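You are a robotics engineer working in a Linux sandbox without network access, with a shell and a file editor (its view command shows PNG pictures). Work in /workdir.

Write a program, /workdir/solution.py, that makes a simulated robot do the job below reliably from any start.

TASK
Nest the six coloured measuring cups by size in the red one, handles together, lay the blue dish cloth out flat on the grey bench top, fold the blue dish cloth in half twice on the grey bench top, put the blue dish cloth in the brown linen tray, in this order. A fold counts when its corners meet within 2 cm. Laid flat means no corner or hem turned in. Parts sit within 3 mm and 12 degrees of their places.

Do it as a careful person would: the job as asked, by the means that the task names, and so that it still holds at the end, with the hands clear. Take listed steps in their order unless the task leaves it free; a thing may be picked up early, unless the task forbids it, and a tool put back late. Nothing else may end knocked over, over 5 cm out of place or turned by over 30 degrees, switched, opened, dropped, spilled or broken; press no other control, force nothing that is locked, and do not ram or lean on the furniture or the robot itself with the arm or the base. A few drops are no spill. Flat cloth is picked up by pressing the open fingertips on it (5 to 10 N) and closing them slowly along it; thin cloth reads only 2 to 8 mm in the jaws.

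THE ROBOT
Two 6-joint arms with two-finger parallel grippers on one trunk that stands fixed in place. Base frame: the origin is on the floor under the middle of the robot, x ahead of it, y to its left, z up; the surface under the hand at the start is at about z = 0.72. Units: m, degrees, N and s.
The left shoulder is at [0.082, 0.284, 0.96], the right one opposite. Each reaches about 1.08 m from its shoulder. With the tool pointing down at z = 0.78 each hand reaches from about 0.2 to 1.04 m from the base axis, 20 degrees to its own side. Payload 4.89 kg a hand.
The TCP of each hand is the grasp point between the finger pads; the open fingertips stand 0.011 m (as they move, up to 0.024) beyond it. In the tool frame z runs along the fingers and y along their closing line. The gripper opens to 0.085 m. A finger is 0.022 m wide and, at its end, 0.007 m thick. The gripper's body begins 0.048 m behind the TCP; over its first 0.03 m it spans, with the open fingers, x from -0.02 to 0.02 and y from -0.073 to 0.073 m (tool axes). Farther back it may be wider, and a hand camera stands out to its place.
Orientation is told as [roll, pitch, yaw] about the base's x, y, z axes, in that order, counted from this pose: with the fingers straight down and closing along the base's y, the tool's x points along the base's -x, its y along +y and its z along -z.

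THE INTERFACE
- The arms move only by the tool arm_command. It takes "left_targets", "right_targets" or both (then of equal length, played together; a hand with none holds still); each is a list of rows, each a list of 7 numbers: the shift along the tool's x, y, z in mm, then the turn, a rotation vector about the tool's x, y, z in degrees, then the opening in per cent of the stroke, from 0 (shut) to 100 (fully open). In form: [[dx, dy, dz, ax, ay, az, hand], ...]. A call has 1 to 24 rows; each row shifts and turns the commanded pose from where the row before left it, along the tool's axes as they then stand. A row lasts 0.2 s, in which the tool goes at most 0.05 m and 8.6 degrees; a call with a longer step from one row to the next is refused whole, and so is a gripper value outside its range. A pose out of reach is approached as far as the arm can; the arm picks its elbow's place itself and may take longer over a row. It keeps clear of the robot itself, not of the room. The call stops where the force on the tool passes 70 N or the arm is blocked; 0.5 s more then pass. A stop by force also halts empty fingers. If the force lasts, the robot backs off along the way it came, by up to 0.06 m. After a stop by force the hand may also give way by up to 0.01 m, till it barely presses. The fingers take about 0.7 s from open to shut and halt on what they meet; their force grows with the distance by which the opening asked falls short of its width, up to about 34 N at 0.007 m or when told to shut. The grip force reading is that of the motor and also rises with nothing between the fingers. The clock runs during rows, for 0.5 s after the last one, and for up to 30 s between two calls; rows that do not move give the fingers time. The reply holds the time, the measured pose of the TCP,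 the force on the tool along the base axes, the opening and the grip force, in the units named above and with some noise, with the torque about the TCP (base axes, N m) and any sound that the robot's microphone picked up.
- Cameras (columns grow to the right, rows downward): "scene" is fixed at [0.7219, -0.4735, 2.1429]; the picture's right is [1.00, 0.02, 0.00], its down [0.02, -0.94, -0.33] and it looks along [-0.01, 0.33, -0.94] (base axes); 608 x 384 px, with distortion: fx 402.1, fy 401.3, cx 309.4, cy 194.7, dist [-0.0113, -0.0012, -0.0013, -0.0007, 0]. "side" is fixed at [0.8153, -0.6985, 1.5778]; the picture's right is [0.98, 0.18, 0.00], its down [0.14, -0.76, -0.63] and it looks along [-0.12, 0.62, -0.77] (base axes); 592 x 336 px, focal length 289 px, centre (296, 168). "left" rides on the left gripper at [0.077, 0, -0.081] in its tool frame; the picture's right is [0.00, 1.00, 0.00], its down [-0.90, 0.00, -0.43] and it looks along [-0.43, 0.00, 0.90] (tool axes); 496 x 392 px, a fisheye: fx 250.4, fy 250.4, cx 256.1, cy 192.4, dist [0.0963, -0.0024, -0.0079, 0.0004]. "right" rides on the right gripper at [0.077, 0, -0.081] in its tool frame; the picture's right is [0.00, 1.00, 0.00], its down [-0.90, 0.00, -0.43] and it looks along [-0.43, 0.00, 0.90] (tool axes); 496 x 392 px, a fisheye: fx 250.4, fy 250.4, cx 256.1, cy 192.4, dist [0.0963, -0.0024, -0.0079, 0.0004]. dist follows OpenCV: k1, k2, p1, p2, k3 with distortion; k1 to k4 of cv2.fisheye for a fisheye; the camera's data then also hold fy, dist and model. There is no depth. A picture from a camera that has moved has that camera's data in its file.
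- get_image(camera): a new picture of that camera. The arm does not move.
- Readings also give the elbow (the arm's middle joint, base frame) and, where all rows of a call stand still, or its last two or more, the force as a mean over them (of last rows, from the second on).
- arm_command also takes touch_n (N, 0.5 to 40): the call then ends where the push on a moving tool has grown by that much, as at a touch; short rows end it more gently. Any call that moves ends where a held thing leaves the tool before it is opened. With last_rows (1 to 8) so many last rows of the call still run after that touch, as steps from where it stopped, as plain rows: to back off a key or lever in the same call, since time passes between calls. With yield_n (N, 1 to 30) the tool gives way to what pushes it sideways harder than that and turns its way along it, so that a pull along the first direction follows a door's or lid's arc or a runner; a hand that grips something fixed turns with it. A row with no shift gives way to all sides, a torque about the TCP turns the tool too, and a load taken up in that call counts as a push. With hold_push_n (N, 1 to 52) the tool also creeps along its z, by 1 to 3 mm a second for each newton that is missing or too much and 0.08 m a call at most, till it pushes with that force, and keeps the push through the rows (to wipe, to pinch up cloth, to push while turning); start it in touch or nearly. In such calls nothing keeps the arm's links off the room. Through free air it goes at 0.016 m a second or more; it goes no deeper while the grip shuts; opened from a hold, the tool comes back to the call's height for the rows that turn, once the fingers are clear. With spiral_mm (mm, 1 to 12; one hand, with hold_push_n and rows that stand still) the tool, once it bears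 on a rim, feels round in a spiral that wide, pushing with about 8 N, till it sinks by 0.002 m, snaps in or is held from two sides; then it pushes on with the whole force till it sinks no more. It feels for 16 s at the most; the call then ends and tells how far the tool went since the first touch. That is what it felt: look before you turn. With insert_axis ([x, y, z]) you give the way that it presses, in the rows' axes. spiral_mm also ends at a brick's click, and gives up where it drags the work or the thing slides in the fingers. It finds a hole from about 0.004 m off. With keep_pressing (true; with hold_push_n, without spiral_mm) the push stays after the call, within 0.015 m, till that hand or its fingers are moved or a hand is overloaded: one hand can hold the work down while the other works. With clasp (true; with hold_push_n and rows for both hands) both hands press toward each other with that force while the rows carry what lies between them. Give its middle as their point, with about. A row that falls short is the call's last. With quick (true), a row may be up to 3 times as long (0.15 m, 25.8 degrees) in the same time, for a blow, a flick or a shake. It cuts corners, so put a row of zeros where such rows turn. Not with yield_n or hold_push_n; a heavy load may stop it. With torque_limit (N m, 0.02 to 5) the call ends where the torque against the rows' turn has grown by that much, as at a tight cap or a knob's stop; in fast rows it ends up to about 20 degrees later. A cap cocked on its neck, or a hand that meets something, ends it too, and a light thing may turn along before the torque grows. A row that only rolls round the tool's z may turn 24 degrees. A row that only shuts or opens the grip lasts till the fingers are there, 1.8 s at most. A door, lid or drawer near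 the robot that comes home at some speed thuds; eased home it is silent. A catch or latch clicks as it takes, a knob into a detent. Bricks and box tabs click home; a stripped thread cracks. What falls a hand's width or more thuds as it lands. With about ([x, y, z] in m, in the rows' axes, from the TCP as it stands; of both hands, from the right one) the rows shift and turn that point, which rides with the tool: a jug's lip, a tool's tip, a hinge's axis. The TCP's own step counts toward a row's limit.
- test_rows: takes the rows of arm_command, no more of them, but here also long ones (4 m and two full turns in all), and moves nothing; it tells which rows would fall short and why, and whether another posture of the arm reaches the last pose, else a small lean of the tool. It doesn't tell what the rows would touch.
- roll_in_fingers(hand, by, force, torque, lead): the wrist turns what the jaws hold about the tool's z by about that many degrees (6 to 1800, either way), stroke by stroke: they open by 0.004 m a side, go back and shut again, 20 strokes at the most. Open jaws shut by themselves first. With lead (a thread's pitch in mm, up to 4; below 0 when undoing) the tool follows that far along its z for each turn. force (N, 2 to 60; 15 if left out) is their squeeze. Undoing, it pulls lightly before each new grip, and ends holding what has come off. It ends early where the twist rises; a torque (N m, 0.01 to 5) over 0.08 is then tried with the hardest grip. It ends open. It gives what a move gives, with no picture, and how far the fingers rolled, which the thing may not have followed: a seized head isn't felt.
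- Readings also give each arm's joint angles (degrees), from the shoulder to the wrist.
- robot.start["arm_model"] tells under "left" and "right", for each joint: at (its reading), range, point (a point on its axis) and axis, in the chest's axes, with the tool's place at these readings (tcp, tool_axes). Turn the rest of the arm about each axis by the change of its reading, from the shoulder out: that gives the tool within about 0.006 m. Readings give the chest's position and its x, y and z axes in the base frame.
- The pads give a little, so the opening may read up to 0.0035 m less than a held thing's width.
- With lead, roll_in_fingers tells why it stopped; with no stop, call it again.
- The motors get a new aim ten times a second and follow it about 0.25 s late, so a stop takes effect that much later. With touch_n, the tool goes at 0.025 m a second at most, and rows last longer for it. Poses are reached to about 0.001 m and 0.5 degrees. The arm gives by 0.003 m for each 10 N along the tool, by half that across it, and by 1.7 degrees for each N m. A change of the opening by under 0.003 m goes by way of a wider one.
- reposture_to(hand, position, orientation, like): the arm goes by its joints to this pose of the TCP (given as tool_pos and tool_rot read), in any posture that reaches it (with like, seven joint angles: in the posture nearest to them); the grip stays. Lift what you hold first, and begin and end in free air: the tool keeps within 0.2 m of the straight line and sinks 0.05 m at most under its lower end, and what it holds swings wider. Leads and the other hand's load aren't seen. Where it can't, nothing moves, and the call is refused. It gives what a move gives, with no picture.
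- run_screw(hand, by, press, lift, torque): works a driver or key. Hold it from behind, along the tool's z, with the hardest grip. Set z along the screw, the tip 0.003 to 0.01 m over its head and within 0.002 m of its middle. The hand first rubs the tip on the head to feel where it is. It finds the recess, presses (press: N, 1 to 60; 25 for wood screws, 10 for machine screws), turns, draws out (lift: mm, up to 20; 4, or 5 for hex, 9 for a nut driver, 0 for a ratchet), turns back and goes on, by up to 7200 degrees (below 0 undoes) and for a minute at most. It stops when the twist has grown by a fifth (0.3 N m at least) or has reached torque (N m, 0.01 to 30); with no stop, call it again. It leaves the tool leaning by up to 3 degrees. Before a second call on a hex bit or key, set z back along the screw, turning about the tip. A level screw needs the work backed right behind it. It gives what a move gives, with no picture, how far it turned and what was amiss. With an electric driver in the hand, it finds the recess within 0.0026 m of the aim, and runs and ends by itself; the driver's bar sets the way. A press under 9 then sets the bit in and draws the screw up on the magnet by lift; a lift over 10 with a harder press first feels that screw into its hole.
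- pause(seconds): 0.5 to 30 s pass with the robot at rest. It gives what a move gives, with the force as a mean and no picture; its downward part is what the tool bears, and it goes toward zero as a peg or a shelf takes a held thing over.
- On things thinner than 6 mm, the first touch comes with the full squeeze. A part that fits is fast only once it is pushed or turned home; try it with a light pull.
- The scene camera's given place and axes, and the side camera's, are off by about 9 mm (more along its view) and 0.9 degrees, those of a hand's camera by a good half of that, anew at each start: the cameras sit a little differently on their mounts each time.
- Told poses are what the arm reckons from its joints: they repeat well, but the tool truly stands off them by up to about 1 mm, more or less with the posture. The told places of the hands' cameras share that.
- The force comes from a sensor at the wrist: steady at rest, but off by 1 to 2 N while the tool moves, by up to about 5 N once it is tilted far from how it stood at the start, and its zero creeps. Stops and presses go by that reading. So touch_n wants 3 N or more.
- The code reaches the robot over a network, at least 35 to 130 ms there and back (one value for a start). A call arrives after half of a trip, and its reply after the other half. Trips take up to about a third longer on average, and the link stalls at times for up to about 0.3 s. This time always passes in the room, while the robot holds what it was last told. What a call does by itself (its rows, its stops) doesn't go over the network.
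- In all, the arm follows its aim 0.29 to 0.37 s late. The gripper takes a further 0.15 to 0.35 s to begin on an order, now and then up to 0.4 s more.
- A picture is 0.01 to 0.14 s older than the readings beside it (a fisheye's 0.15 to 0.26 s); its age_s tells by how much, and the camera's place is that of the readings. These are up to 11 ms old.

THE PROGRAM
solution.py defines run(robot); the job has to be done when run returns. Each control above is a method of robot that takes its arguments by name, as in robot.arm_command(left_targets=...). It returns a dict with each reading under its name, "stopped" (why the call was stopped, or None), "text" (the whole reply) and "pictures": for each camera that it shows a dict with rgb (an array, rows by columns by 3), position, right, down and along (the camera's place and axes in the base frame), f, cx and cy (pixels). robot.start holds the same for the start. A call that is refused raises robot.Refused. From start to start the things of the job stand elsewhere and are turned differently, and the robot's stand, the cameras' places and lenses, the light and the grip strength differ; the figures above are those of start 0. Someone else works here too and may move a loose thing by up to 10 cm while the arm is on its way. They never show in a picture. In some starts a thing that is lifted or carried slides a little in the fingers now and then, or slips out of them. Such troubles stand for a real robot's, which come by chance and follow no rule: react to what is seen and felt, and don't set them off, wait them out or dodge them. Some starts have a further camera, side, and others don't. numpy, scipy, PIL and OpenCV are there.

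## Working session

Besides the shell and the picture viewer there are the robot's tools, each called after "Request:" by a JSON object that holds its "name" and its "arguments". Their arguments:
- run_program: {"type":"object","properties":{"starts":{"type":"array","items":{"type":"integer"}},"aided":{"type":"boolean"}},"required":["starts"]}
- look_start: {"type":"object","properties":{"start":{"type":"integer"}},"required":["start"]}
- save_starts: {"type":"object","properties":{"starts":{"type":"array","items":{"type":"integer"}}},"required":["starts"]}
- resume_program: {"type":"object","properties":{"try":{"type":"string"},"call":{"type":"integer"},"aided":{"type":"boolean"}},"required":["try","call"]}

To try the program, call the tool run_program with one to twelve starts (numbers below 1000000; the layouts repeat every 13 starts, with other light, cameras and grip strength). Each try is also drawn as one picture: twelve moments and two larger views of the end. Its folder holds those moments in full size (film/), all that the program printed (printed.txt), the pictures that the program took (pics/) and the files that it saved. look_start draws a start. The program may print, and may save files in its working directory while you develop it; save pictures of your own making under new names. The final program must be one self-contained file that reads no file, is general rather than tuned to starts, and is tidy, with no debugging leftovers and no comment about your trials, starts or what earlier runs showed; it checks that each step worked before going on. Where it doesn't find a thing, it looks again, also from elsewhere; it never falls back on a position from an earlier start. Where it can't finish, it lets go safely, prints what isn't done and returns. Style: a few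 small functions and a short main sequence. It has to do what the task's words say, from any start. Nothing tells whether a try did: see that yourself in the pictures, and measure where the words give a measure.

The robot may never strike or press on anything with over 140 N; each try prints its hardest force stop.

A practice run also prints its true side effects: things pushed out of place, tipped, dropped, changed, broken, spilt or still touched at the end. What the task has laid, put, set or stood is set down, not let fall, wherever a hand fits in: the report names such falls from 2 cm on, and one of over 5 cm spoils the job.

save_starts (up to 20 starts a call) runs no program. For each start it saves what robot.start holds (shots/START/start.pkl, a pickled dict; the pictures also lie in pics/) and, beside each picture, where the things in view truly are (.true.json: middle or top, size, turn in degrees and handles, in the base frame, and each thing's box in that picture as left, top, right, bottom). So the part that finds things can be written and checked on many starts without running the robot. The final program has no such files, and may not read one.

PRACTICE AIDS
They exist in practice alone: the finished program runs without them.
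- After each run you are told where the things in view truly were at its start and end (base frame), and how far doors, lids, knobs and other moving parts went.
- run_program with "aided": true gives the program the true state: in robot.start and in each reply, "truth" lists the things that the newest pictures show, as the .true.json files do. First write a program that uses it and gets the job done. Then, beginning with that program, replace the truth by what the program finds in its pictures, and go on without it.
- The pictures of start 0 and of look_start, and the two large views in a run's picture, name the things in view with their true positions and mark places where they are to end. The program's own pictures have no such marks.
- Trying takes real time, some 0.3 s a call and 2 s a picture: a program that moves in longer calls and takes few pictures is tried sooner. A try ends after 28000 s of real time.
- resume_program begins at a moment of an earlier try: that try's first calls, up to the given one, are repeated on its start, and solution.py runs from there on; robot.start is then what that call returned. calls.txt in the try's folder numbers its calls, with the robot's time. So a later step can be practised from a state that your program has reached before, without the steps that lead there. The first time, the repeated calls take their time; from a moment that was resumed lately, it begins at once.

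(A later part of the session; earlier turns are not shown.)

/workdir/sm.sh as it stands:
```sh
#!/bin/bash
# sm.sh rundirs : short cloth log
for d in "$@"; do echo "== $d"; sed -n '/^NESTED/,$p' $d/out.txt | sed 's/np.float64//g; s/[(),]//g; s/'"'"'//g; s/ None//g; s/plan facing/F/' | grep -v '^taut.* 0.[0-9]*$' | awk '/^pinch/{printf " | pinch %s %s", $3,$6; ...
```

```bash
cd /workdir; ./sm.sh runs/029_start15[0-4]
```

```text
== runs/029_start150

NESTED 169.9
SEE 0 #28 p t 175.1 area 0.168 [88 80] open 0.2 [163 102 61 195] 0.79 F 1 yaw -18 span 0.184/0.280 away 1 | pinch 0.0088 0.0073
SEE 1 #29 p t 214.3 area 0.440 [98 85] open 0.46 [260 267 176 296] 0.768 F 1 yaw 37 span 0.246/0.250 away 1 | pinch 0.0066 0.0024
!!SHORT left 232.8 [0.6064 0.0288 0.7961] [0.6065 0.0287 0.7661] stopped in row 4 left hand: the held thing left the tool; the commanded pose is now the measured one 0.0 [-1.3 -0.7 0.6]
!!SHORT right 232.8 [0.7572 -0.1657 0.7948] [0.7562 -0.166 0.7641] stopped in row 4 left hand: the held thing left the tool; the commanded pose is now the measured one 0.0024 [0.4 0.4 -1.0]
SEE 2 #30 p t 240.1 area 0.437 [88] open 0.46 [271 279 188 299] 0.761 F 1 yaw 6 span 0.270/0.280 away 1 | pinch 0.0066 0.0035 | taut 0.2602
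SEE 3 #32 p t 279.9 area 0.419 [91] open 0.45 [263 264 194 299] 0.76 F 1 yaw -3 span 0.280/0.280 away 1 | pinch 0.0032 0.0024
SEE 4 #33 p t 312.5 area 0.386 [96] open 0.42 [256 205 260 289] 0.766 F 1 yaw 2 span 0.266/0.280 away 1 | pinch 0.0088 0.0084 | taut 0.2643
SEE 5 #35 p t 351.1 area 0.406 [99] open 0.45 [250 176 269 294] 0.764 F 1 yaw -45 span 0.160/0.160 away 1 | pinch 0.0056 0.0059
SEE 6 #36 p t 383.6 area 0.391 [98] open 0.44 [120 197 266 236] 0.78 F 1 yaw -92 span 0.186/0.205 away 1 | pinch 0.0021 0.0024 | taut 0.1725
SEE 7 #37 p t 422.4 area 0.672 [98 92 89 81] open 0.71 [215 288 205 234] 0.768 F 1 yaw -89 span 0.250/0.250 away 1 | pinch 0.0066 0.0073
SEE 8 #38 p t 461.3 area 0.847 [99 86 88 83] open 0.87 [269 292 307 328] 0.751 F 0 yaw 2 span 0.225/0.240 away 0 | pinch 0.0024 0.0028
SEE 9 #39 open t 488.7 area 0.943 [98 97 97 94] open 0.98 [319 319 322 335] 0.736
CLOSE #40 500.2 [319 319 322 335] 0.736 seen 314 1.0:20 1.0:-62 0.5:1211 1.0:1-1
smooth 0.3143 [-4.5 -0.9 5.7] [4.4 -1.2 6.5]
CLOSE #44 529.0 [331 327 326 332] 0.731 seen 329 1.0:-21 0.9:01 0.8:85 1.0:00 | pinch 0.0024 0.0066
PH #48 hang [3 16 324 326 330 332] [[13 -162 33] [-10 161 27] [-15 166 13] [11 -164 35]] 0.901
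PH #49 laid [11 14 326 331 332 338] [[0 -163 1] [3 163 2] [12 169 1] [-13 -168 1]] 0.749
SEE 10 #50 fold1 t 561.5 area 0.469 [] open 0.49 [10 15 326 331 331 337] 0.75
BOX fold1 [0.625 -0.006] yaw -0.9 depth 0.167 width 0.329 filled 0.95 [[0.697 -0.171 0.721] [0.697 0.155 0.723] [0.706 0.16 0.721] [0.683 -0.176 0.721]] | pinch 0.0066 0.0053
PH #51 hang [8 15 22 22 22 28] [[4 -16 22] [3 11 31] [-2 5 18] [-6 1 13]] 0.898
PH #52 laid [4 12 13 42 44 48] [[-20 -26 1] [-1 11 5] [9 6 1] [11 10 1]] 0.763
SEE 11 #53 fold2 t 602.8 area 0.239 [] open 0.27 [6 11 13 41 42 48] 0.752
BOX fold2 [0.617 -0.002] yaw 4.8 depth 0.161 width 0.190 filled 0.87 [[0.671 -0.096 0.721] [0.691 -0.06 0.725] [0.7 -0.065 0.721] [0.703 -0.06 0.721]] | pinch 0.0035 
PH #54 taken [7 10 14 37 37 47] [[-19 -23 1] [0 9 4] [5 5 1] [14 10 1]] 0.804
PH #55 hang [17 20 23 30 39 53] [[-17 2 6] [15 4 48] [5 -8 36] [-1 2 23]] 0.904
PH #56 laid [12 13 15 19 22 30] [[12 -10 7] [-10 10 11] [-8 -2 8] [7 1 8]] 0.767
SEE 12 #57 tray t 634.5 area 0.249 [] open 0.26 [13 13 14 19 22 31] 0.765
BOX tray [0.721 -0.358] yaw -20.6 depth 0.176 width 0.169 filled 0.93 [[0.773 -0.467 0.727] [0.75 -0.447 0.731] [0.753 -0.459 0.728] [0.767 -0.456 0.728]]
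== runs/029_start151

NESTED 171.4
SEE 0 #24 p t 175.0 area 0.187 [83 81] open 0.23 [189 103 71 206] 0.789 F 1 yaw -36 span 0.160/0.280 away 1 | pinch 0.0048 0.0065 | taut 0.1999
SEE 1 #25 p t 214.1 area 0.465 [98 95 77] open 0.49 [220 193 114 261] 0.77 F 1 yaw 64 span 0.218/0.220 away 1 | pinch 0.0104 0.0024
SEE 2 #26 p t 249.2 area 0.424 [92 81 75] open 0.45 [84 265 189 222] 0.769 F 1 yaw -6 span 0.242/0.280 away 1 | pinch 0.0071 0.0077 | taut 0.2356
SEE 3 #27 p t 287.9 area 0.435 [92 89] open 0.46 [72 256 209 237] 0.764 F 0 yaw -26 span 0.186/0.240 away 0 | pinch 0.0024 0.006
SEE 4 #28 p t 322.6 area 0.794 [97 88] open 0.82 [315 244 301 270] 0.749 F 0 yaw 86 span 0.222/0.240 away 1 | pinch 0.0024 0.0024
SEE 5 #29 open t 361.4 area 0.961 [99 98 96 91] open 0.99 [320 326 324 315] 0.736
CLOSE #30 374.0 [320 326 324 315] 0.736 seen 331 0.5:77 0.9:00 0.0:1415 1.0:32
CLOSE #34 401.4 [330 326 324 325] 0.736 seen 329 0.4:77 0.9:00 0.1:22 1.0:32
SEE 6 #38 p t 405.3 area 0.958 [99 98 91 90] open 0.99 [330 326 324 325] 0.736 F 1 yaw -89 span 0.280/0.280 away 1 | pinch 0.0024 0.0024
SEE 7 #39 p t 441.2 area 0.846 [99 98 92 92] open 0.88 [263 334 259 325] 0.732 F 0 yaw 0 span 0.228/0.240 away 0 | pinch 0.0024 0.0024
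SEE 8 #40 open t 469.0 area 0.960 [99 99 97 97] open 0.98 [332 336 330 334] 0.728
CLOSE #41 482.0 [332 336 330 334] 0.728 seen 330 1.0:30 1.0:-30 1.0:-21 1.0:20 | pinch 0.0024 0.002
PH #45 hang [16 24 314 329 332 347] [[-8 174 19] [-1 -158 15] [-1 -173 21] [8 156 23]] 0.901
PH #46 laid [12 17 323 335 338 350] [[-6 176 1] [2 -162 1] [3 -174 2] [1 161 6]] 0.747
SEE 9 #47 fold1 t 510.6 area 0.480 [] open 0.51 [12 17 323 335 338 350] 0.746
BOX fold1 [0.629 -0.035] yaw -1.2 depth 0.169 width 0.334 filled 0.94 [[0.701 0.135 0.721] [0.708 -0.203 0.721] [0.709 -0.215 0.722] [0.708 0.12 0.725]] | pinch 0.0044 0.0048
PH #48 hang [12 19 24 39 51 55] [[4 3 13] [-14 6 18] [-19 -4 15] [30 -5 41]] 0.898
PH #49 laid [9 12 15 16 26 30] [[11 6 5] [3 9 3] [-1 -3 1] [-14 -11 5]] 0.762
SEE 10 #50 fold2 t 551.9 area 0.263 [] open 0.28 [9 12 15 16 26 30] 0.747
BOX fold2 [0.612 -0.051] yaw -4.3 depth 0.178 width 0.175 filled 0.94 [[0.697 -0.128 0.725] [0.689 -0.125 0.723] [0.685 -0.136 0.721] [0.672 -0.145 0.725]] | pinch 0.0065 
PH #51 taken [9 12 15 18 28 32] [[12 5 5] [4 8 3] [0 -3 1] [-16 -11 5]] 0.792
PH #52 hang [21 30 31 44 51 69] [[14 -3 1] [-6 2 1] [-35 10 1] [26 -8 29]] 0.891
PH #53 laid [9 14 21 23 25 25] [[4 7 22] [4 6 13] [7 -6 6] [-16 -6 15]] 0.763
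SEE 11 #54 tray t 583.5 area 0.246 [] open 0.26 [9 14 21 23 25 25] 0.763
BOX tray [0.747 -0.384] yaw 14.0 depth 0.173 width 0.166 filled 0.94 [[0.848 -0.432 0.742] [0.848 -0.433 0.733] [0.851 -0.445 0.726] [0.828 -0.445 0.735]]
== runs/029_start152

NESTED 157.1
SEE 0 #29 p t 162.2 area 0.155 [83 82] open 0.21 [168 97 43 194] 0.796 F 1 yaw -9 span 0.218/0.280 away 1 | pinch 0.0059 0.0053
SEE 1 #30 p t 199.5 area 0.516 [98 76] open 0.56 [332 265 78 297] 0.76 F 1 yaw -46 span 0.196/0.235 away 1 | pinch 0.0031 0.004 | taut 0.188
SEE 2 #31 p t 233.4 area 0.656 [96 90 84 78] open 0.71 [270 254 216 193] 0.754 F 1 yaw 83 span 0.160/0.160 away 1 | pinch 0.0065 0.0047
SEE 3 #32 p t 269.0 area 0.474 [92 90 78] open 0.52 [260 162 210 196] 0.758 F 1 yaw -83 span 0.205/0.205 away 1 | pinch 0.0047 0.0025
SEE 4 #33 p t 305.5 area 0.830 [98 96 75] open 0.85 [332 275 289 230] 0.745 F 0 yaw 0 span 0.222/0.240 away 0 | pinch 0.0025 0.0031
!!SHORT left 330.6 [0.4997 0.1162 0.8335] [0.4981 0.1163 0.7764] stopped in row 2 right hand: the held thing left the tool; the commanded pose is now the measured one 0.0465 [-1.8 -0.8 1.9]
!!SHORT right 330.6 [0.4993 -0.1677 0.8326] [0.498 -0.1679 0.776] stopped in row 2 right hand: the held thing left the tool; the commanded pose is now the measured one 0.0465 [-2.7 0.1 1.5]
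SEE 5 #34 open t 333.7 area 0.938 [98 97 96 94] open 0.98 [332 316 312 324] 0.729
CLOSE #35 345.7 [332 316 312 324] 0.729 seen 324 1.0:-12 0.0:1816 1.0:0-2 1.0:-13
CLOSE #39 369.2 [332 317 312 324] 0.73 seen 324 1.0:-12 0.0:1816 1.0:1-2 1.0:03
SEE 6 #43 p t 372.5 area 0.943 [97 92 91 92] open 0.98 [332 317 312 324] 0.73 F 1 yaw -88 span 0.280/0.280 away 1 | pinch 0.0031 0.0031
SEE 7 #44 p t 409.1 area 0.836 [98 92 89 93] open 0.88 [268 318 251 323] 0.736 F 0 yaw 0 span 0.228/0.240 away 0 | pinch 0.0031 0.0031
SEE 8 #45 open t 436.2 area 0.947 [98 96 96 93] open 0.98 [330 328 326 334] 0.733
CLOSE #46 448.0 [330 328 326 334] 0.733 seen 328 1.0:2-1 1.0:-30 1.0:-1-2 0.5:85
CLOSE #50 471.7 [330 328 327 334] 0.73 seen 328 1.0:2-1 1.0:-30 1.0:-2-2 0.5:84 | pinch 0.0043 0.0019
PH #54 hang [23 30 323 325 332 336] [[-13 -166 15] [-11 159 20] [10 169 22] [16 -163 22]] 0.901
PH #55 laid [7 7 329 333 336 340] [[1 -171 1] [-1 165 1] [-2 169 7] [2 -164 3]] 0.748
SEE 9 #56 fold1 t 502.6 area 0.477 [] open 0.51 [7 7 329 333 336 340] 0.729
BOX fold1 [0.627 -0.023] yaw 0.0 depth 0.168 width 0.328 filled 0.96 [[0.711 -0.192 0.721] [0.708 0.144 0.721] [0.707 0.148 0.727] [0.711 -0.185 0.723]] | pinch 0.0043 0.0053
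PH #57 hang [19 19 26 30 35 44] [[0 3 3] [2 -1 22] [21 1 25] [-23 -3 29]] 0.901
PH #58 laid [9 11 16 17 17 28] [[12 5 1] [2 1 1] [0 -1 10] [-14 -6 2]] 0.764
SEE 10 #59 fold2 t 537.1 area 0.212 [] open 0.26 [10 11 17 17 17 28] 0.747
BOX fold2 [0.614 -0.027] yaw 4.4 depth 0.157 width 0.167 filled 0.90 [[0.706 -0.102 0.721] [0.696 -0.106 0.721] [0.694 -0.108 0.731] [0.68 -0.111 0.722]] | pinch 0.0031 
PH #60 taken [11 15 17 17 23 28] [[14 4 1] [3 1 1] [-4 0 14] [-13 -5 1]] 0.791
PH #61 hang [17 18 24 29 31 43] [[-6 -1 1] [11 2 1] [12 -13 20] [-18 12 1]] 0.892
PH #62 laid [19 38 47 63 79 93] [[6 27 16] [9 -20 6] [-14 -49 9] [0 42 8]] 0.756
SEE 11 #63 tray t 565.9 area 0.209 [] open 0.25 [19 37 47 63 79 93] 0.755
BOX tray [0.665 -0.35] yaw 5.8 depth 0.161 width 0.171 filled 0.85 [[0.755 -0.359 0.736] [0.758 -0.405 0.726] [0.736 -0.435 0.73] [0.749 -0.343 0.728]]
== runs/029_start153

NESTED 181.4
SEE 0 #31 p t 184.9 area 0.160 [] open 0.2 [164 94 62 205] 0.795 F 1 yaw -8 span 0.170/0.280 away 1 | pinch 0.0053 0.0067 | taut 0.2223
SEE 1 #32 p t 224.0 area 0.432 [98 77] open 0.45 [279 249 109 242] 0.762 F 1 yaw 48 span 0.220/0.220 away 1 | pinch 0.0025 0.0075
!!SHORT left 242.9 [0.7305 -0.0553 0.7949] [0.7298 -0.0549 0.7881] stopped in row 4 right hand: the held thing left the tool; the commanded pose is now the measured one 0.0025 [0.2 0.2 -0.7]
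!!SHORT right 242.9 [0.8978 -0.203 0.7964] [0.8971 -0.203 0.7904] stopped in row 4 right hand: the held thing left the tool; the commanded pose is now the measured one 0.0 [0.4 -0.3 0.5]
SEE 2 #33 p t 250.9 area 0.452 [98] open 0.49 [285 247 106 235] 0.757 F 1 yaw 49 span 0.190/0.190 away 1 | pinch 0.0025 0.0075
!!SHORT left 268.7 [0.7196 -0.0698 0.7947] [0.7194 -0.0695 0.7847] stopped in row 4 right hand: the held thing left the tool; the commanded pose is now the measured one 0.0025 [0.4 0.0 0.2]
!!SHORT right 268.7 [0.8691 -0.1957 0.7969] [0.8681 -0.196 0.7851] stopped in row 4 right hand: the held thing left the tool; the commanded pose is now the measured one 0.0 [0.1 -0.4 0.1]
SEE 3 #34 p t 276.7 area 0.475 [98 82 82] open 0.51 [284 251 102 235] 0.755 F 1 yaw 49 span 0.220/0.220 away 1 | pinch 0.0025 0.0027
SEE 4 #35 p t 306.1 area 0.789 [99 93 86] open 0.82 [260 281 223 327] 0.746 F 0 yaw 5 span 0.224/0.240 away 0 | pinch 0.0025 0.0025 | taut 0.2244
SEE 5 #36 p t 338.2 area 0.931 [91 96 89] open 0.97 [330 327 326 320] 0.734 F 0 yaw 0 span 0.222/0.240 away 1 | pinch 0.0025 0.0025
SEE 6 #37 open t 372.3 area 0.950 [98 95 93 86] open 0.99 [337 326 308 332] 0.735
CLOSE #38 384.4 [337 326 308 332] 0.735 seen 322 1.0:2-1 0.5:120 1.0:-31 0.9:30
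smooth 0.322 [3.1 -0.3 4.1] [-2.8 0.1 5.0]
CLOSE #42 413.5 [334 319 308 332] 0.732 seen 319 1.0:5-1 0.5:122 1.0:-20 0.9:31
smooth 0.3191 [-0.1 -2.5 3.9] [-0.5 2.1 5.3]
CLOSE #46 438.6 [336 328 314 330] 0.733 seen 324 1.0:40 0.9:70 0.8:-32 0.9:41 | pinch 0.0055 0.002
!!SHORT left 454.0 [0.7194 0.06 0.7946] [0.7192 0.0602 0.7686] stopped in row 4 left hand: the held thing left the tool; the commanded pose is now the measured one 0.0 [0.5 -0.3 0.4]
!!SHORT right 454.0 [0.7096 -0.2013 0.7954] [0.7099 -0.2013 0.7697] stopped in row 4 left hand: the held thing left the tool; the commanded pose is now the measured one 0.002 [0.9 -1.0 0.3]
SEE 7 #50 fold1 t 460.8 area 0.835 [] open 0.87 [277 299 325 330 427 445] 0.748
BOX fold1 [0.715 -0.067] yaw -3.1 depth 0.294 width 0.325 filled 0.97 [[0.876 0.083 0.721] [0.842 -0.24 0.723] [0.565 -0.235 0.721] [0.577 0.095 0.724]]
SEE 8 #51 p t 462.5 area 0.834 [98 95 95 95] open 0.87 [299 325 277 330] 0.748 F 0 yaw -4 span 0.221/0.240 away 1 | pinch 0.0025 0.0025 | taut 0.2255
SEE 9 #52 open t 496.6 area 0.946 [99 95 95 92] open 0.99 [336 328 312 330] 0.733
CLOSE #53 508.5 [336 328 312 330] 0.733 seen 323 1.0:4-1 1.0:80 1.0:-31 0.9:31
smooth 0.3236 [3.3 0.7 4.2] [-2.9 -0.2 5.8]
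CLOSE #57 537.5 [335 326 332 331] 0.727 seen 326 1.0:30 1.0:0-1 0.8:-31 0.9:31 | pinch 0.002 0.0025
PH #61 hang [14 23 323 327 328 333] [[4 166 22] [12 -161 22] [-9 -167 16] [-7 161 15]] 0.903
PH #62 laid [5 11 325 329 333 337] [[4 168 3] [-1 -161 8] [-5 -169 1] [3 164 1]] 0.75
SEE 10 #63 fold1 t 564.8 area 0.476 [] open 0.51 [5 11 325 329 333 337] 0.734
BOX fold1 [0.703 -0.048] yaw 0.0 depth 0.168 width 0.324 filled 0.97 [[0.79 0.111 0.723] [0.785 -0.218 0.728] [0.781 -0.226 0.721] [0.789 0.107 0.721]] | pinch 0.0073 0.006
PH #64 hang [11 14 28 29 36 38] [[19 -6 28] [-17 4 24] [-13 -1 12] [12 2 25]] 0.896
PH #65 laid [6 8 10 11 14 20] [[2 -2 5] [-11 -2 1] [9 1 1] [-2 2 3]] 0.763
SEE 11 #66 fold2 t 605.6 area 0.233 [] open 0.26 [6 9 10 11 14 20] 0.755
BOX fold2 [0.688 -0.058] yaw 0.0 depth 0.166 width 0.168 filled 0.93 [[0.771 -0.144 0.725] [0.758 -0.143 0.721] [0.778 -0.141 0.721] [0.767 -0.14 0.723]] | pinch 0.0032 
PH #67 taken [6 8 11 12 14 21] [[3 -2 4] [-11 -1 1] [10 -1 1] [-1 3 3]] 0.794
PH #68 hang [11 27 31 36 47 57] [[17 -8 33] [-28 8 1] [3 3 2] [9 -4 27]] 0.897
PH #69 laid [4 12 16 18 28 30] [[-8 -9 9] [4 4 6] [12 13 8] [-9 -6 6]] 0.759
SEE 12 #70 tray t 636.8 area 0.233 [] open 0.26 [4 13 16 17 28 29] 0.761
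BOX tray [0.804 -0.415] yaw 18.4 depth 0.166 width 0.173 filled 0.89 [[0.896 -0.48 0.729] [0.907 -0.468 0.726] [0.915 -0.458 0.728] [0.895 -0.478 0.726]]
== runs/029_start154

NESTED 165.0
SEE 0 #27 p t 168.3 area 0.184 [92] open 0.22 [176 94 30 194] 0.782 F 1 yaw -42 span 0.220/0.280 away 1 | pinch 0.0049 0.0061 | taut 0.2654
SEE 1 #29 p t 210.6 area 0.375 [99 81] open 0.39 [283 203 232 152] 0.772 F 1 yaw -22 span 0.140/0.175 away 1 | pinch 0.0041 0.0023 | taut 0.1343
SEE 2 #30 p t 245.7 area 0.416 [98 77] open 0.45 [290 275 252 50] 0.759 F 1 yaw 77 span 0.201/0.205 away 1 | pinch 0.0023 0.0043
SEE 3 #31 p t 283.6 area 0.705 [99 93 96 81] open 0.75 [248 258 274 237] 0.745 F 1 yaw 0 span 0.235/0.235 away 1 | pinch 0.0043 0.0067
SEE 4 #32 p t 319.6 area 0.767 [99 97 90 80] open 0.8 [239 265 265 334] 0.741 F 0 yaw 1 span 0.227/0.240 away 0 | pinch 0.0023 0.0029
SEE 5 #33 p t 346.5 area 0.872 [93 98 86 88] open 0.91 [317 272 328 337] 0.741 F 0 yaw -2 span 0.188/0.240 away 1 | pinch 0.0023 0.0035 | taut 0.1977
SEE 6 #34 p t 381.7 area 0.835 [99 92 94 84] open 0.88 [320 241 334 336] 0.747 F 0 yaw 4 span 0.229/0.240 away 0 | pinch 0.0023 0.0029
SEE 7 #35 p t 413.2 area 0.863 [98 90 80 83] open 0.89 [309 270 317 292] 0.753 F 1 yaw 0 span 0.250/0.250 away 1 | pinch 0.0023 0.0043
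SEE 8 #36 p t 447.5 area 0.869 [98 92 97 76] open 0.91 [296 262 287 333] 0.753 F 0 yaw 0 span 0.229/0.240 away 0 | pinch 0.0029 0.0023
SEE 9 #37 open t 475.5 area 0.964 [99 98 98 96] open 1.0 [331 332 333 335] 0.729
CLOSE #38 487.1 [331 332 333 335] 0.729 seen 331 1.0:22 1.0:-11 1.0:-2-2 1.0:3-1 | pinch 0.002 0.0061
PH #42 hang [10 14 312 317 323 328] [[0 -162 26] [3 154 23] [0 165 15] [-2 -158 18]] 0.901
PH #43 laid [5 11 325 330 336 341] [[-1 -169 1] [1 161 3] [1 172 1] [-1 -164 1]] 0.748
SEE 10 #44 fold1 t 518.8 area 0.470 [] open 0.51 [5 11 325 330 336 341] 0.739
BOX fold1 [0.708 -0.053] yaw 1.4 depth 0.168 width 0.327 filled 0.95 [[0.785 -0.216 0.722] [0.786 0.114 0.723] [0.786 0.125 0.721] [0.784 -0.211 0.722]] | pinch 0.0041 0.0041
PH #45 hang [7 15 19 24 27 27] [[-7 5 20] [2 -6 39] [9 -2 13] [-5 3 14]] 0.901
PH #46 laid [7 11 14 17 22 25] [[-5 4 1] [-13 -7 3] [11 1 6] [6 4 3]] 0.764
SEE 11 #47 fold2 t 554.3 area 0.226 [] open 0.27 [6 11 13 17 21 24] 0.742
BOX fold2 [0.686 -0.052] yaw -1.0 depth 0.160 width 0.174 filled 0.90 [[0.758 -0.134 0.721] [0.751 -0.145 0.723] [0.774 -0.137 0.725] [0.769 -0.134 0.723]] | pinch 0.0041 
PH #48 taken [6 10 15 15 23 26] [[-3 3 1] [-15 -5 5] [11 -1 6] [7 3 3]] 0.791
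PH #49 hang [10 15 23 26 27 35] [[-14 7 1] [15 0 20] [1 -10 1] [-4 4 1]] 0.892
PH #50 laid [5 8 11 22 23 23] [[-3 -6 6] [-2 16 14] [4 -6 15] [2 -5 7]] 0.757
SEE 12 #51 tray t 584.4 area 0.218 [] open 0.26 [5 7 11 23 23 23] 0.754
BOX tray [0.887 -0.428] yaw -30.7 depth 0.158 width 0.168 filled 0.91 [[0.912 -0.544 0.726] [0.912 -0.522 0.734] [0.919 -0.544 0.734] [0.917 -0.543 0.727]]
```

```bash
cd /workdir; ./sm.sh runs/029_start15[5-8] | cut -c1-190
```

```text
== runs/029_start155

NESTED 158.0
SEE 0 #25 p t 161.5 area 0.187 [91 84] open 0.22 [166 92 31 193] 0.79 F 1 yaw -23 span 0.212/0.280 away 1 | pinch 0.0067 0.0063 | taut 0.2335
SEE 1 #26 p t 204.7 area 0.515 [99 85 83] open 0.53 [328 219 70 260] 0.764 F 1 yaw -36 span 0.245/0.280 away 1 | pinch 0.0071 0.0057 | taut 0.2417
SEE 2 #27 p t 238.7 area 0.755 [99 96 86 83] open 0.79 [286 264 253 213] 0.744 F 0 yaw -3 span 0.188/0.240 away 0 | pinch 0.0084 0.0027 | taut 0.1922
SEE 3 #28 open t 268.4 area 0.959 [99 98 98 96] open 0.99 [332 332 324 329] 0.734
CLOSE #29 280.7 [332 332 324 329] 0.734 seen 330 0.9:63 1.0:-1-1 0.8:01 1.0:22 | pinch 0.0023 0.0023
PH #33 hang [8 32 307 312 324 329] [[19 -167 21] [-9 -151 17] [-4 161 18] [-8 156 22]] 0.899
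PH #34 laid [16 32 305 317 333 345] [[6 -177 1] [-10 -148 1] [-4 168 7] [6 156 2]] 0.747
SEE 4 #35 fold1 t 313.9 area 0.496 [] open 0.51 [17 32 305 316 332 344] 0.738
BOX fold1 [0.632 -0.025] yaw -0.8 depth 0.170 width 0.340 filled 0.95 [[0.709 -0.202 0.721] [0.693 -0.174 0.721] [0.7 0.142 0.728] [0.711 0.13 0.722]] | pinch 0.0067 0.004
PH #36 hang [11 15 25 49 49 54] [[-28 -23 15] [11 0 34] [11 15 14] [8 8 27]] 0.897
PH #37 laid [13 20 28 30 30 42] [[-4 -22 1] [-13 0 15] [12 16 10] [3 7 6]] 0.762
SEE 5 #38 fold2 t 359.4 area 0.260 [] open 0.28 [13 19 28 30 31 42] 0.743
BOX fold2 [0.611 -0.023] yaw 2.9 depth 0.173 width 0.192 filled 0.87 [[0.685 -0.119 0.721] [0.676 -0.097 0.735] [0.701 -0.081 0.73] [0.691 -0.089 0.726]]
SEE 6 #39 p t 360.9 area 0.260 [95 93 91 80] open 0.28 [31 28 30 13] 0.743 F 1 yaw 13 span 0.130/0.130 away 1 | pinch 0.0067 0.0023
SEE 7 #41 p t 395.4 area 0.473 [92 92 92 86] open 0.5 [329 56 221 178] 0.756 F 1 yaw -94 span 0.280/0.280 away 1 | pinch 0.0023 0.0023
SEE 8 #42 open t 429.4 area 0.938 [99 98 88 85] open 0.99 [330 324 328 322] 0.733
CLOSE #43 441.2 [330 324 328 322] 0.733 seen 324 0.9:42 0.3:-12 0.1:-42 0.9:23
CLOSE #47 480.1 [328 323 328 324] 0.733 seen 326 0.9:42 0.0:13 0.5:-21 0.9:23
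SEE 9 #51 p t 483.8 area 0.942 [99 98 87 81] open 0.99 [328 323 328 324] 0.733 F 1 yaw 0 span 0.280/0.280 away 1 | pinch 0.0057 0.0057
SEE 10 #52 p t 516.8 area 0.870 [98 97] open 0.88 [336 273 310 269] 0.74 F 0 yaw 2 span 0.228/0.240 away 0 | pinch 0.0023 0.0023
SEE 11 #53 open t 548.2 area 0.962 [99 99 98 98] open 1.0 [335 332 335 332] 0.727
CLOSE #54 560.7 [335 332 335 332] 0.727 seen 331 1.0:00 1.0:10 1.0:-1-2 1.0:-12 | pinch 0.0076 0.0063
!!SHORT left 578.4 [0.6509 0.1002 0.7958] [0.6501 0.1007 0.7826] stopped in row 4 left hand: the held thing left the tool; the commanded pose is now the measured one 0.0 [-0.2 -0.1 0.2]
!!SHORT right 578.4 [0.6545 -0.1601 0.7952] [0.6544 -0.1611 0.7827] stopped in row 4 left hand: the held thing left the tool; the commanded pose is now the measured one 0.0023 [-0.8 -0.4 -0.
SEE 12 #58 fold1 t 585.9 area 0.846 [] open 0.89 [286 308 329 334 438 452] 0.742
BOX fold1 [0.658 -0.031] yaw 8.0 depth 0.296 width 0.333 filled 0.95 [[0.532 -0.217 0.721] [0.816 -0.18 0.721] [0.792 0.153 0.724] [0.487 0.109 0.721]]
== runs/029_start156

NESTED 159.7
SEE 0 #27 p t 163.4 area 0.185 [81] open 0.22 [165 111 67 201] 0.794 F 1 yaw -49 span 0.164/0.280 away 1 | pinch 0.004 0.006 | taut 0.1643
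SEE 1 #28 p t 200.7 area 0.443 [93 82 84] open 0.46 [244 286 224 49] 0.761 F 1 yaw -13 span 0.176/0.190 away 1 | pinch 0.0032 0.004 | taut 0.1766
SEE 2 #29 p t 236.5 area 0.686 [99 97] open 0.7 [238 256 268 236] 0.752 F 0 yaw 4 span 0.187/0.240 away 0 | pinch 0.0023 0.004 | taut 0.1968
SEE 3 #30 p t 268.6 area 0.778 [93 91 95 94] open 0.81 [239 319 259 318] 0.741 F 0 yaw 2 span 0.166/0.240 away 1 | pinch 0.0044 0.0032
SEE 4 #31 open t 299.5 area 0.946 [99 99 97 97] open 0.99 [313 332 333 334] 0.736
CLOSE #32 311.3 [313 332 333 334] 0.736 seen 315 1.0:0-2 0.4:-14 0.9:3-1 1.0:21
CLOSE #36 335.9 [311 329 333 334] 0.734 seen 315 1.0:0-1 0.5:23 0.9:2-1 1.0:21
smooth 0.3155 [-0.1 -1.9 4.7] [0.6 2.1 5.1]
CLOSE #40 360.8 [336 333 328 334] 0.727 seen 330 1.0:0-2 1.0:-12 1.0:-10 1.0:31 | pinch 0.0036 0.002
PH #44 hang [10 34 319 324 327 334] [[17 -167 20] [-15 -158 12] [-5 166 14] [3 160 17]] 0.898
PH #45 laid [4 4 332 334 334 336] [[1 -168 3] [-2 -166 1] [-1 168 1] [2 166 2]] 0.746
SEE 5 #46 fold1 t 394.4 area 0.500 [] open 0.5 [4 5 332 334 334 336] 0.732
BOX fold1 [0.714 -0.031] yaw -0.4 depth 0.169 width 0.336 filled 0.98 [[0.793 -0.201 0.723] [0.789 -0.199 0.721] [0.791 0.135 0.721] [0.794 0.133 0.722]] | pinch 0.004 0.0044
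PH #47 hang [4 10 16 18 23 23] [[-13 -2 17] [-5 2 13] [9 1 21] [9 -2 24]] 0.9
PH #48 laid [3 5 7 20 20 23] [[-15 -4 1] [6 5 1] [4 1 2] [5 -2 3]] 0.764
SEE 6 #49 fold2 t 429.8 area 0.247 [] open 0.27 [3 4 6 20 20 23] 0.753
BOX fold2 [0.7 -0.03] yaw 0.0 depth 0.170 width 0.170 filled 0.95 [[0.759 -0.118 0.721] [0.78 -0.109 0.721] [0.778 -0.112 0.722] [0.779 -0.115 0.723]] | pinch 0.0072 
PH #50 taken [4 9 12 12 18 21] [[-11 -5 1] [8 5 1] [6 2 2] [-1 -2 6]] 0.808
PH #51 hang [15 28 40 53 64 75] [[-35 -6 4] [-21 -9 1] [18 -1 3] [36 15 18]] 0.89
PH #52 laid [20 23 41 53 63 73] [[-1 39 6] [4 17 6] [6 -23 14] [-11 -33 12]] 0.757
SEE 7 #53 tray t 461.3 area 0.202 [] open 0.22 [21 23 40 53 62 73] 0.762
BOX tray [0.85 -0.371] yaw 10.3 depth 0.164 width 0.166 filled 0.82 [[0.924 -0.372 0.726] [0.929 -0.394 0.726] [0.932 -0.433 0.732] [0.914 -0.444 0.732]]
SEE 8 #55 p t 467.0 area 0.200 [93 91 85 81] open 0.22 [73 23 40 21] 0.762 | pinch 0.006 
FETCH right [0.8038 -0.4122 0.721] True
SEE 9 #57 p t 503.9 area 0.303 [97 96 82 80] open 0.31 [168 76 56 43] 0.765 F 1 yaw -52 span 0.198/0.280 away 1 | pinch 0.0064 0.0016
!!SHORT left 524.2 [0.622 0.0656 1.1653] [0.9754 0.06 0.8858] stopped in row 11 right hand: the held thing left the tool; the commanded pose is now the measured one 0.0023 [-0.6 -0.5 -0.2]
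!!SHORT right 524.2 [0.622 -0.1308 1.1653] [0.8291 -0.0631 0.8869] stopped in row 11 right hand: the held thing left the tool; the commanded pose is now the measured one 0.0 [-0.3 -0.2 0.6]
SEE 10 #59 p t 543.7 area 0.243 [85 81] open 0.25 [30 172 162 32] 0.758 F 1 yaw 0 span 0.152/0.280 away 1 | pinch 0.0096 0.0016
!!SHORT left 566.0 [0.9303 0.1061 0.7645] [0.615 0.1114 1.161] stopped in row 2 right hand: the held thing left the tool; the commanded pose is now the measured one 0.0092 [3.6 -0.2 -3.8]
!!SHORT right 566.0 [0.932 -0.1722 0.7645] [0.6146 -0.1774 1.1611] stopped in row 2 right hand: the held thing left the tool; the commanded pose is now the measured one 0.0 [3.7 -1.0 -2.1]
SEE 11 #61 p t 583.3 area 0.356 [84 81] open 0.37 [74 252 264 55] 0.76 F 1 yaw 52 span 0.189/0.280 away 1 | pinch 0.004 0.002 | taut 0.2179
SEE 12 #63 p t 637.9 area 0.388 [84 80 75] open 0.4 [180 77 282 58] 0.763 F 1 yaw -10 span 0.258/0.280 away 1 | pinch 0.0023 0.0023 | taut 0.2645
SEE 13 #64 p t 669.1 area 0.622 [99 98] open 0.62 [335 222 277 69] 0.753 F 0 yaw -18 span 0.227/0.240 away 0 | pinch 0.0023 0.0032
SEE 14 #65 open t 700.7 area 0.936 [99 99 96 91] open 0.96 [334 321 317 318] 0.741
CLOSE #66 712.4 [334 321 317 318] 0.741 seen 318 1.0:-10 0.0:1110 1.0:0-2 1.0:-12
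CLOSE #70 736.5 [332 325 321 328] 0.741 
SEE 15 #74 p t 740.0 area 0.954 [94 99 93 98] open 0.98 [332 325 321 328] 0.741 F 0 yaw 2 span 0.223/0.240 away 1 | pinch 0.0029 0.0036
SEE 16 #75 open t 769.5 area 0.967 [99 99 99 98] open 0.99 [335 320 319 334] 0.73
CLOSE #76 781.5 [335 320 319 334] 0.73 seen 333 1.0:00 0.0:1715 1.0:0-2 1.0:11
CLOSE #80 806.6 [335 330 324 334] 0.732 seen 332 1.0:10 0.9:94 1.0:0-1 1.0:11 | pinch 0.0036 0.0044
PH #84 hang [15 35 309 319 333 343] [[-5 -175 31] [19 -150 25] [-6 168 21] [-9 157 12]] 0.9
PH #85 laid [11 27 317 328 338 349] [[-11 -176 1] [-4 -156 17] [9 172 3] [8 160 1]] 0.751
SEE 17 #86 fold1 t 839.1 area 0.450 [] open 0.5 [11 27 317 328 338 349] 0.746
BOX fold1 [0.71 -0.037] yaw -1.4 depth 0.157 width 0.344 filled 0.92 [[0.772 -0.214 0.721] [0.78 -0.193 0.736] [0.793 0.134 0.723] [0.791 0.123 0.721]] | pinch 0.0036 0.004
PH #87 hang [17 20 34 40 44 45] [[-1 11 1] [-28 -4 26] [16 -11 20] [13 5 14]] 0.899
PH #88 laid [13 14 22 24 30 42] [[14 13 1] [-20 -12 1] [1 -7 1] [3 7 2]] 0.763
SEE 18 #89 fold2 t 874.5 area 0.227 [] open 0.27 [13 15 23 25 31 44] 0.754
BOX fold2 [0.704 -0.027] yaw 0.0 depth 0.178 width 0.160 filled 0.88 [[0.792 -0.096 0.721] [0.757 -0.122 0.721] [0.779 -0.117 0.721] [0.781 -0.102 0.722]] | pinch 0.0032 
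PH #90 taken [14 15 24 26 32 46] [[19 9 1] [-24 -6 1] [0 -9 3] [6 5 1]] 0.803
PH #91 hang [12 40 83 85 102 108] [[-34 -17 28] [-49 13 7] [43 -3 62] [40 7 57]] 0.894
PH #92 laid [16 16 17 21 24 34] [[4 -4 15] [12 13 6] [-9 -13 13] [-9 4 12]] 0.774
SEE 19 #93 tray t 905.4 area 0.207 [] open 0.24 [17 17 18 19 24 34] 0.769
BOX tray [0.841 -0.377] yaw 2.5 depth 0.171 width 0.152 filled 0.88 [[0.918 -0.449 0.733] [0.925 -0.433 0.726] [0.903 -0.459 0.729] [0.903 -0.442 0.731]]
== runs/029_start157

NESTED 157.6
SEE 0 #25 p t 161.1 area 0.187 [96 80] open 0.22 [180 95 74 192] 0.794 F 1 yaw -32 span 0.203/0.280 away 1 | pinch 0.0061 0.0026 | taut 0.2344
SEE 1 #26 p t 200.6 area 0.559 [97 77 81] open 0.58 [224 221 77 151] 0.753 F 1 yaw 49 span 0.220/0.220 away 1 | pinch 0.0026 0.0038
SEE 2 #27 p t 232.6 area 0.826 [98 95 89] open 0.87 [265 266 231 337] 0.738 F 0 yaw -2 span 0.227/0.240 away 0 | pinch 0.0029 0.0032
SEE 3 #28 open t 260.1 area 0.945 [97 96 96 96] open 0.98 [332 335 330 335] 0.727
CLOSE #29 272.6 [332 335 330 335] 0.727 seen 325 1.0:00 1.0:-5-1 1.0:-4-1 1.0:21 | pinch 0.0051 0.0058
PH #33 hang [11 18 323 329 330 336] [[-1 168 21] [10 -162 21] [-4 -168 12] [-5 161 14]] 0.9
PH #34 laid [5 10 331 334 339 342] [[-1 170 3] [-1 -164 6] [2 -172 1] [2 167 1]] 0.747
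SEE 4 #35 fold1 t 304.7 area 0.472 [] open 0.5 [4 10 331 334 339 342] 0.728
BOX fold1 [0.63 -0.059] yaw 0.0 depth 0.166 width 0.326 filled 0.97 [[0.71 0.104 0.723] [0.709 -0.23 0.726] [0.712 -0.238 0.721] [0.712 0.101 0.721]] | pinch 0.0051 0.0038
PH #36 hang [10 23 30 39 39 49] [[22 -4 26] [-26 4 18] [-9 2 3] [12 -3 24]] 0.895
PH #37 laid [4 5 8 22 23 25] [[-3 -5 4] [-8 1 1] [16 7 1] [-4 -2 2]] 0.76
SEE 5 #38 fold2 t 340.4 area 0.238 [] open 0.27 [4 4 7 22 23 25] 0.751
BOX fold2 [0.615 -0.064] yaw -2.9 depth 0.169 width 0.167 filled 0.93 [[0.688 -0.155 0.724] [0.684 -0.15 0.721] [0.708 -0.144 0.721] [0.687 -0.152 0.722]] | pinch 0.009 
PH #39 taken [2 11 13 25 27 37] [[-13 -7 6] [-4 1 1] [21 6 1] [-5 -1 2]] 0.797
PH #40 hang [27 32 41 43 53 64] [[-1 -17 27] [-32 17 1] [11 13 1] [23 -12 16]] 0.894
PH #41 laid [21 28 33 34 59 62] [[-28 -23 6] [15 21 6] [18 9 23] [-6 -6 6]] 0.77
SEE 6 #42 tray t 370.7 area 0.266 [] open 0.29 [21 27 33 34 58 61] 0.758
BOX tray [0.728 -0.418] yaw 2.7 depth 0.185 width 0.188 filled 0.85 [[0.778 -0.518 0.726] [0.82 -0.474 0.726] [0.823 -0.486 0.743] [0.799 -0.501 0.726]]
SEE 7 #44 p t 376.2 area 0.263 [90 89 87] open 0.29 [27 61 21 33] 0.758 | pinch 0.0048 
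FETCH right [0.6814 -0.3604 0.721] True
SEE 8 #46 p t 408.8 area 0.254 [94 88 83 82] open 0.3 [29 145 51 126] 0.763 F 1 yaw -54 span 0.196/0.280 away 1 | pinch 0.0019 0.0093 | taut 0.2686
SEE 9 #48 p t 447.0 area 0.536 [98 90 92 77] open 0.6 [103 261 269 272] 0.755 F 1 yaw 58 span 0.259/0.280 away 1 | pinch 0.0035 0.0045 | taut 0.2635
SEE 10 #49 p t 488.2 area 0.871 [97 96] open 0.89 [335 263 322 268] 0.732 F 0 yaw -2 span 0.226/0.240 away 0 | pinch 0.0026 0.0026
SEE 11 #50 p t 515.2 area 0.896 [98 98 92 87] open 0.94 [280 320 330 332] 0.74 F 0 yaw -1 span 0.224/0.240 away 1 | pinch 0.0032 0.0035
SEE 12 #51 open t 545.4 area 0.943 [98 97 96 91] open 0.99 [338 323 332 333] 0.731
CLOSE #52 557.5 [338 323 332 333] 0.731 seen 324 1.0:01 0.9:32 1.0:0-3 1.0:-23 | pinch 0.0051 0.0051
PH #56 hang [17 46 317 329 330 342] [[-22 -171 31] [22 -158 25] [3 170 25] [-3 158 15]] 0.901
PH #57 laid [12 23 322 333 339 350] [[-15 -176 5] [1 -160 9] [6 173 3] [9 162 1]] 0.749
SEE 13 #58 fold1 t 590.3 area 0.434 [] open 0.5 [12 23 321 332 338 349] 0.739
BOX fold1 [0.628 -0.067] yaw -1.9 depth 0.156 width 0.342 filled 0.90 [[0.689 -0.246 0.726] [0.705 -0.23 0.729] [0.708 0.102 0.723] [0.711 0.091 0.721]] | pinch 0.0035 0.0035
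PH #59 hang [28 35 42 44 47 78] [[-9 -5 9] [-21 -27 33] [12 -2 28] [18 33 2]] 0.899
PH #60 laid [10 34 39 43 46 80] [[7 -1 1] [-25 -30 1] [-3 -4 2] [21 35 1]] 0.764
SEE 14 #61 fold2 t 625.6 area 0.223 [] open 0.27 [11 33 39 42 47 79] 0.757
BOX fold2 [0.614 -0.051] yaw 13.3 depth 0.172 width 0.186 filled 0.77 [[0.696 -0.121 0.721] [0.665 -0.149 0.721] [0.686 -0.124 0.723] [0.712 -0.085 0.721]] | pinch 0.0035 
PH #62 taken [8 40 42 47 47 86] [[7 -2 1] [-29 -31 1] [-1 -3 2] [24 37 1]] 0.794
PH #63 hang [17 28 30 35 44 44] [[-1 10 12] [-27 0 23] [13 -18 27] [16 7 14]] 0.893
PH #64 laid [10 13 14 17 22 30] [[1 2 7] [-13 -7 6] [1 -8 7] [10 12 8]] 0.757
SEE 15 #65 tray t 656.3 area 0.218 [] open 0.26 [10 14 14 17 22 31] 0.749
BOX tray [0.733 -0.407] yaw -1.5 depth 0.170 width 0.149 filled 0.95 [[0.809 -0.482 0.727] [0.795 -0.491 0.726] [0.809 -0.492 0.727] [0.819 -0.472 0.728]]
== runs/029_start158

NESTED 175.3
SEE 0 #24 p t 179.0 area 0.199 [91] open 0.23 [199 90 52 221] 0.779 F 1 yaw -5 span 0.223/0.280 away 1 | pinch 0.0037 0.0059 | taut 0.2579
SEE 1 #25 p t 213.5 area 0.362 [98 75] open 0.4 [310 239 173 218] 0.771 F 1 yaw 71 span 0.145/0.145 away 1 | pinch 0.0033 0.0081
SEE 2 #26 p t 251.3 area 0.366 [90 76] open 0.39 [267 202 154 191] 0.776 F 1 yaw 0 span 0.172/0.280 away 1 | pinch 0.003 0.0081 | taut 0.1677
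SEE 3 #27 p t 282.9 area 0.360 [94] open 0.39 [243 239 174 121] 0.769 F 1 yaw -62 span 0.191/0.250 away 1 | pinch 0.0037 0.0059 | taut 0.1858
SEE 4 #28 p t 321.8 area 0.588 [99 88 90] open 0.66 [186 263 160 277] 0.762 F 1 yaw -90 span 0.250/0.250 away 1 | pinch 0.0022 0.0037
SEE 5 #29 p t 359.6 area 0.901 [99 91 89 91] open 0.94 [323 334 327 295] 0.75 F 0 yaw 0 span 0.227/0.240 away 0 | pinch 0.0022 0.0041
SEE 6 #30 p t 387.4 area 0.925 [93 98 96 91] open 0.98 [326 335 330 319] 0.747 F 0 yaw 0 span 0.228/0.240 away 0 | pinch 0.0022 0.0033
SEE 7 #31 p t 418.9 area 0.931 [98 92 91 95] open 0.97 [330 334 333 322] 0.746 F 0 yaw -91 span 0.221/0.240 away 1 | pinch 0.0022 0.0037
SEE 8 #32 p t 454.4 area 0.910 [97 92 94 79] open 0.96 [335 306 296 332] 0.739 F 1 yaw -79 span 0.280/0.280 away 1 | pinch 0.0044 0.0033
SEE 9 #33 p t 491.6 area 0.798 [98 96 90 88] open 0.83 [299 305 250 327] 0.752 F 0 yaw 0 span 0.223/0.240 away 1 | pinch 0.0033 0.0048
SEE 10 #34 p t 521.4 area 0.796 [98 96 85 76] open 0.83 [304 316 238 330] 0.742 F 0 yaw -7 span 0.227/0.240 away 0 | pinch 0.0 0.0022
SEE 11 #35 p t 539.5 area 0.796 [97 96 88 84] open 0.84 [301 319 240 331] 0.742 F 0 yaw -6 span 0.225/0.240 away 0 | pinch 0.0022 0.0041
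SEE 12 #36 p t 569.2 area 0.934 [93 91 93 82] open 0.97 [327 297 299 334] 0.734 F 0 yaw 0 span 0.228/0.240 away 0 | pinch 0.0022 0.0022
SEE 13 #37 open t 598.1 area 0.937 [97 96 96 83] open 0.98 [325 300 300 334] 0.734
CLOSE #38 609.9 [325 300 300 334] 0.734  1.0:22 0.5:22 1.0:2-2
SEE 14 #42 p t 614.0 area 0.935 [92 91 95 83] open 0.98 [325 300 300 334] 0.734 F 0 yaw -91 span 0.219/0.240 away 1 | pinch 0.0048 0.0056 | taut 0.2191
SEE 15 #43 p t 653.2 area 0.876 [98 97 81 80] open 0.94 [299 314 328 326] 0.738 F 0 yaw -1 span 0.226/0.240 away 0 | pinch 0.003 0.0033
SEE 16 #44 p t 680.8 area 0.928 [93 93 95 93] open 0.99 [329 326 322 328] 0.733 F 0 yaw 1 span 0.219/0.240 away 1 | pinch 0.0037 0.0022
SEE 17 #45 open t 711.5 area 0.948 [99 98 96 90] open 1.0 [333 330 331 333] 0.731
CLOSE #46 723.9 [333 330 331 333] 0.731 seen 331 1.0:-11 1.0:-2-1 1.0:0-2 1.0:34 | pinch 0.0019 0.0052
PH #50 hang [10 11 326 329 330 332] [[-5 166 22] [-14 162 17] [6 -166 17] [14 -163 23]] 0.902
PH #51 laid [6 14 332 333 338 339] [[2 168 7] [1 167 1] [-1 -171 1] [-2 -165 14]] 0.749
SEE 18 #52 fold1 t 757.4 area 0.491 [] open 0.51 [7 14 332 332 338 338] 0.734
BOX fold1 [0.624 0.083] yaw 0.0 depth 0.166 width 0.334 filled 0.98 [[0.71 0.246 0.728] [0.708 0.246 0.721] [0.706 -0.092 0.721] [0.705 -0.086 0.734]] | pinch 0.0044 0.0085
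PH #53 hang [8 26 29 29 40 41] [[15 -13 46] [14 5 23] [-12 2 21] [-15 7 27]] 0.896
PH #54 laid [6 14 18 21 23 28] [[-11 -8 9] [12 6 1] [9 1 1] [-9 3 1]] 0.76
SEE 19 #55 fold2 t 804.4 area 0.237 [] open 0.26 [5 15 18 21 24 28] 0.754
BOX fold2 [0.609 0.066] yaw -6.9 depth 0.170 width 0.169 filled 0.91 [[0.666 -0.029 0.729] [0.689 -0.015 0.721] [0.686 -0.019 0.721] [0.668 -0.017 0.721]] | pinch 0.007 
PH #56 taken [6 18 20 21 32 37] [[-18 -9 12] [14 5 1] [11 0 1] [-7 3 1]] 0.786
PH #57 hang [42 44 142 165 180 200] [[62 -83 20] [-33 69 1] [-76 61 8] [48 -48 1]] 0.884
PH #58 laid [33 65 171 184 199 205] [[22 -104 9] [4 94 20] [-60 84 11] [35 -74 11]] 0.782
SEE 20 #59 tray t 835.6 area 0.214 [] open 0.26 [36 66 171 174 203 206] 0.779
BOX tray [0.778 -0.208] yaw -21.4 depth 0.146 width 0.255 filled 0.63 [[0.83 -0.288 0.726] [0.82 -0.083 0.737] [0.758 -0.098 0.721] [0.838 -0.253 0.726]]
```

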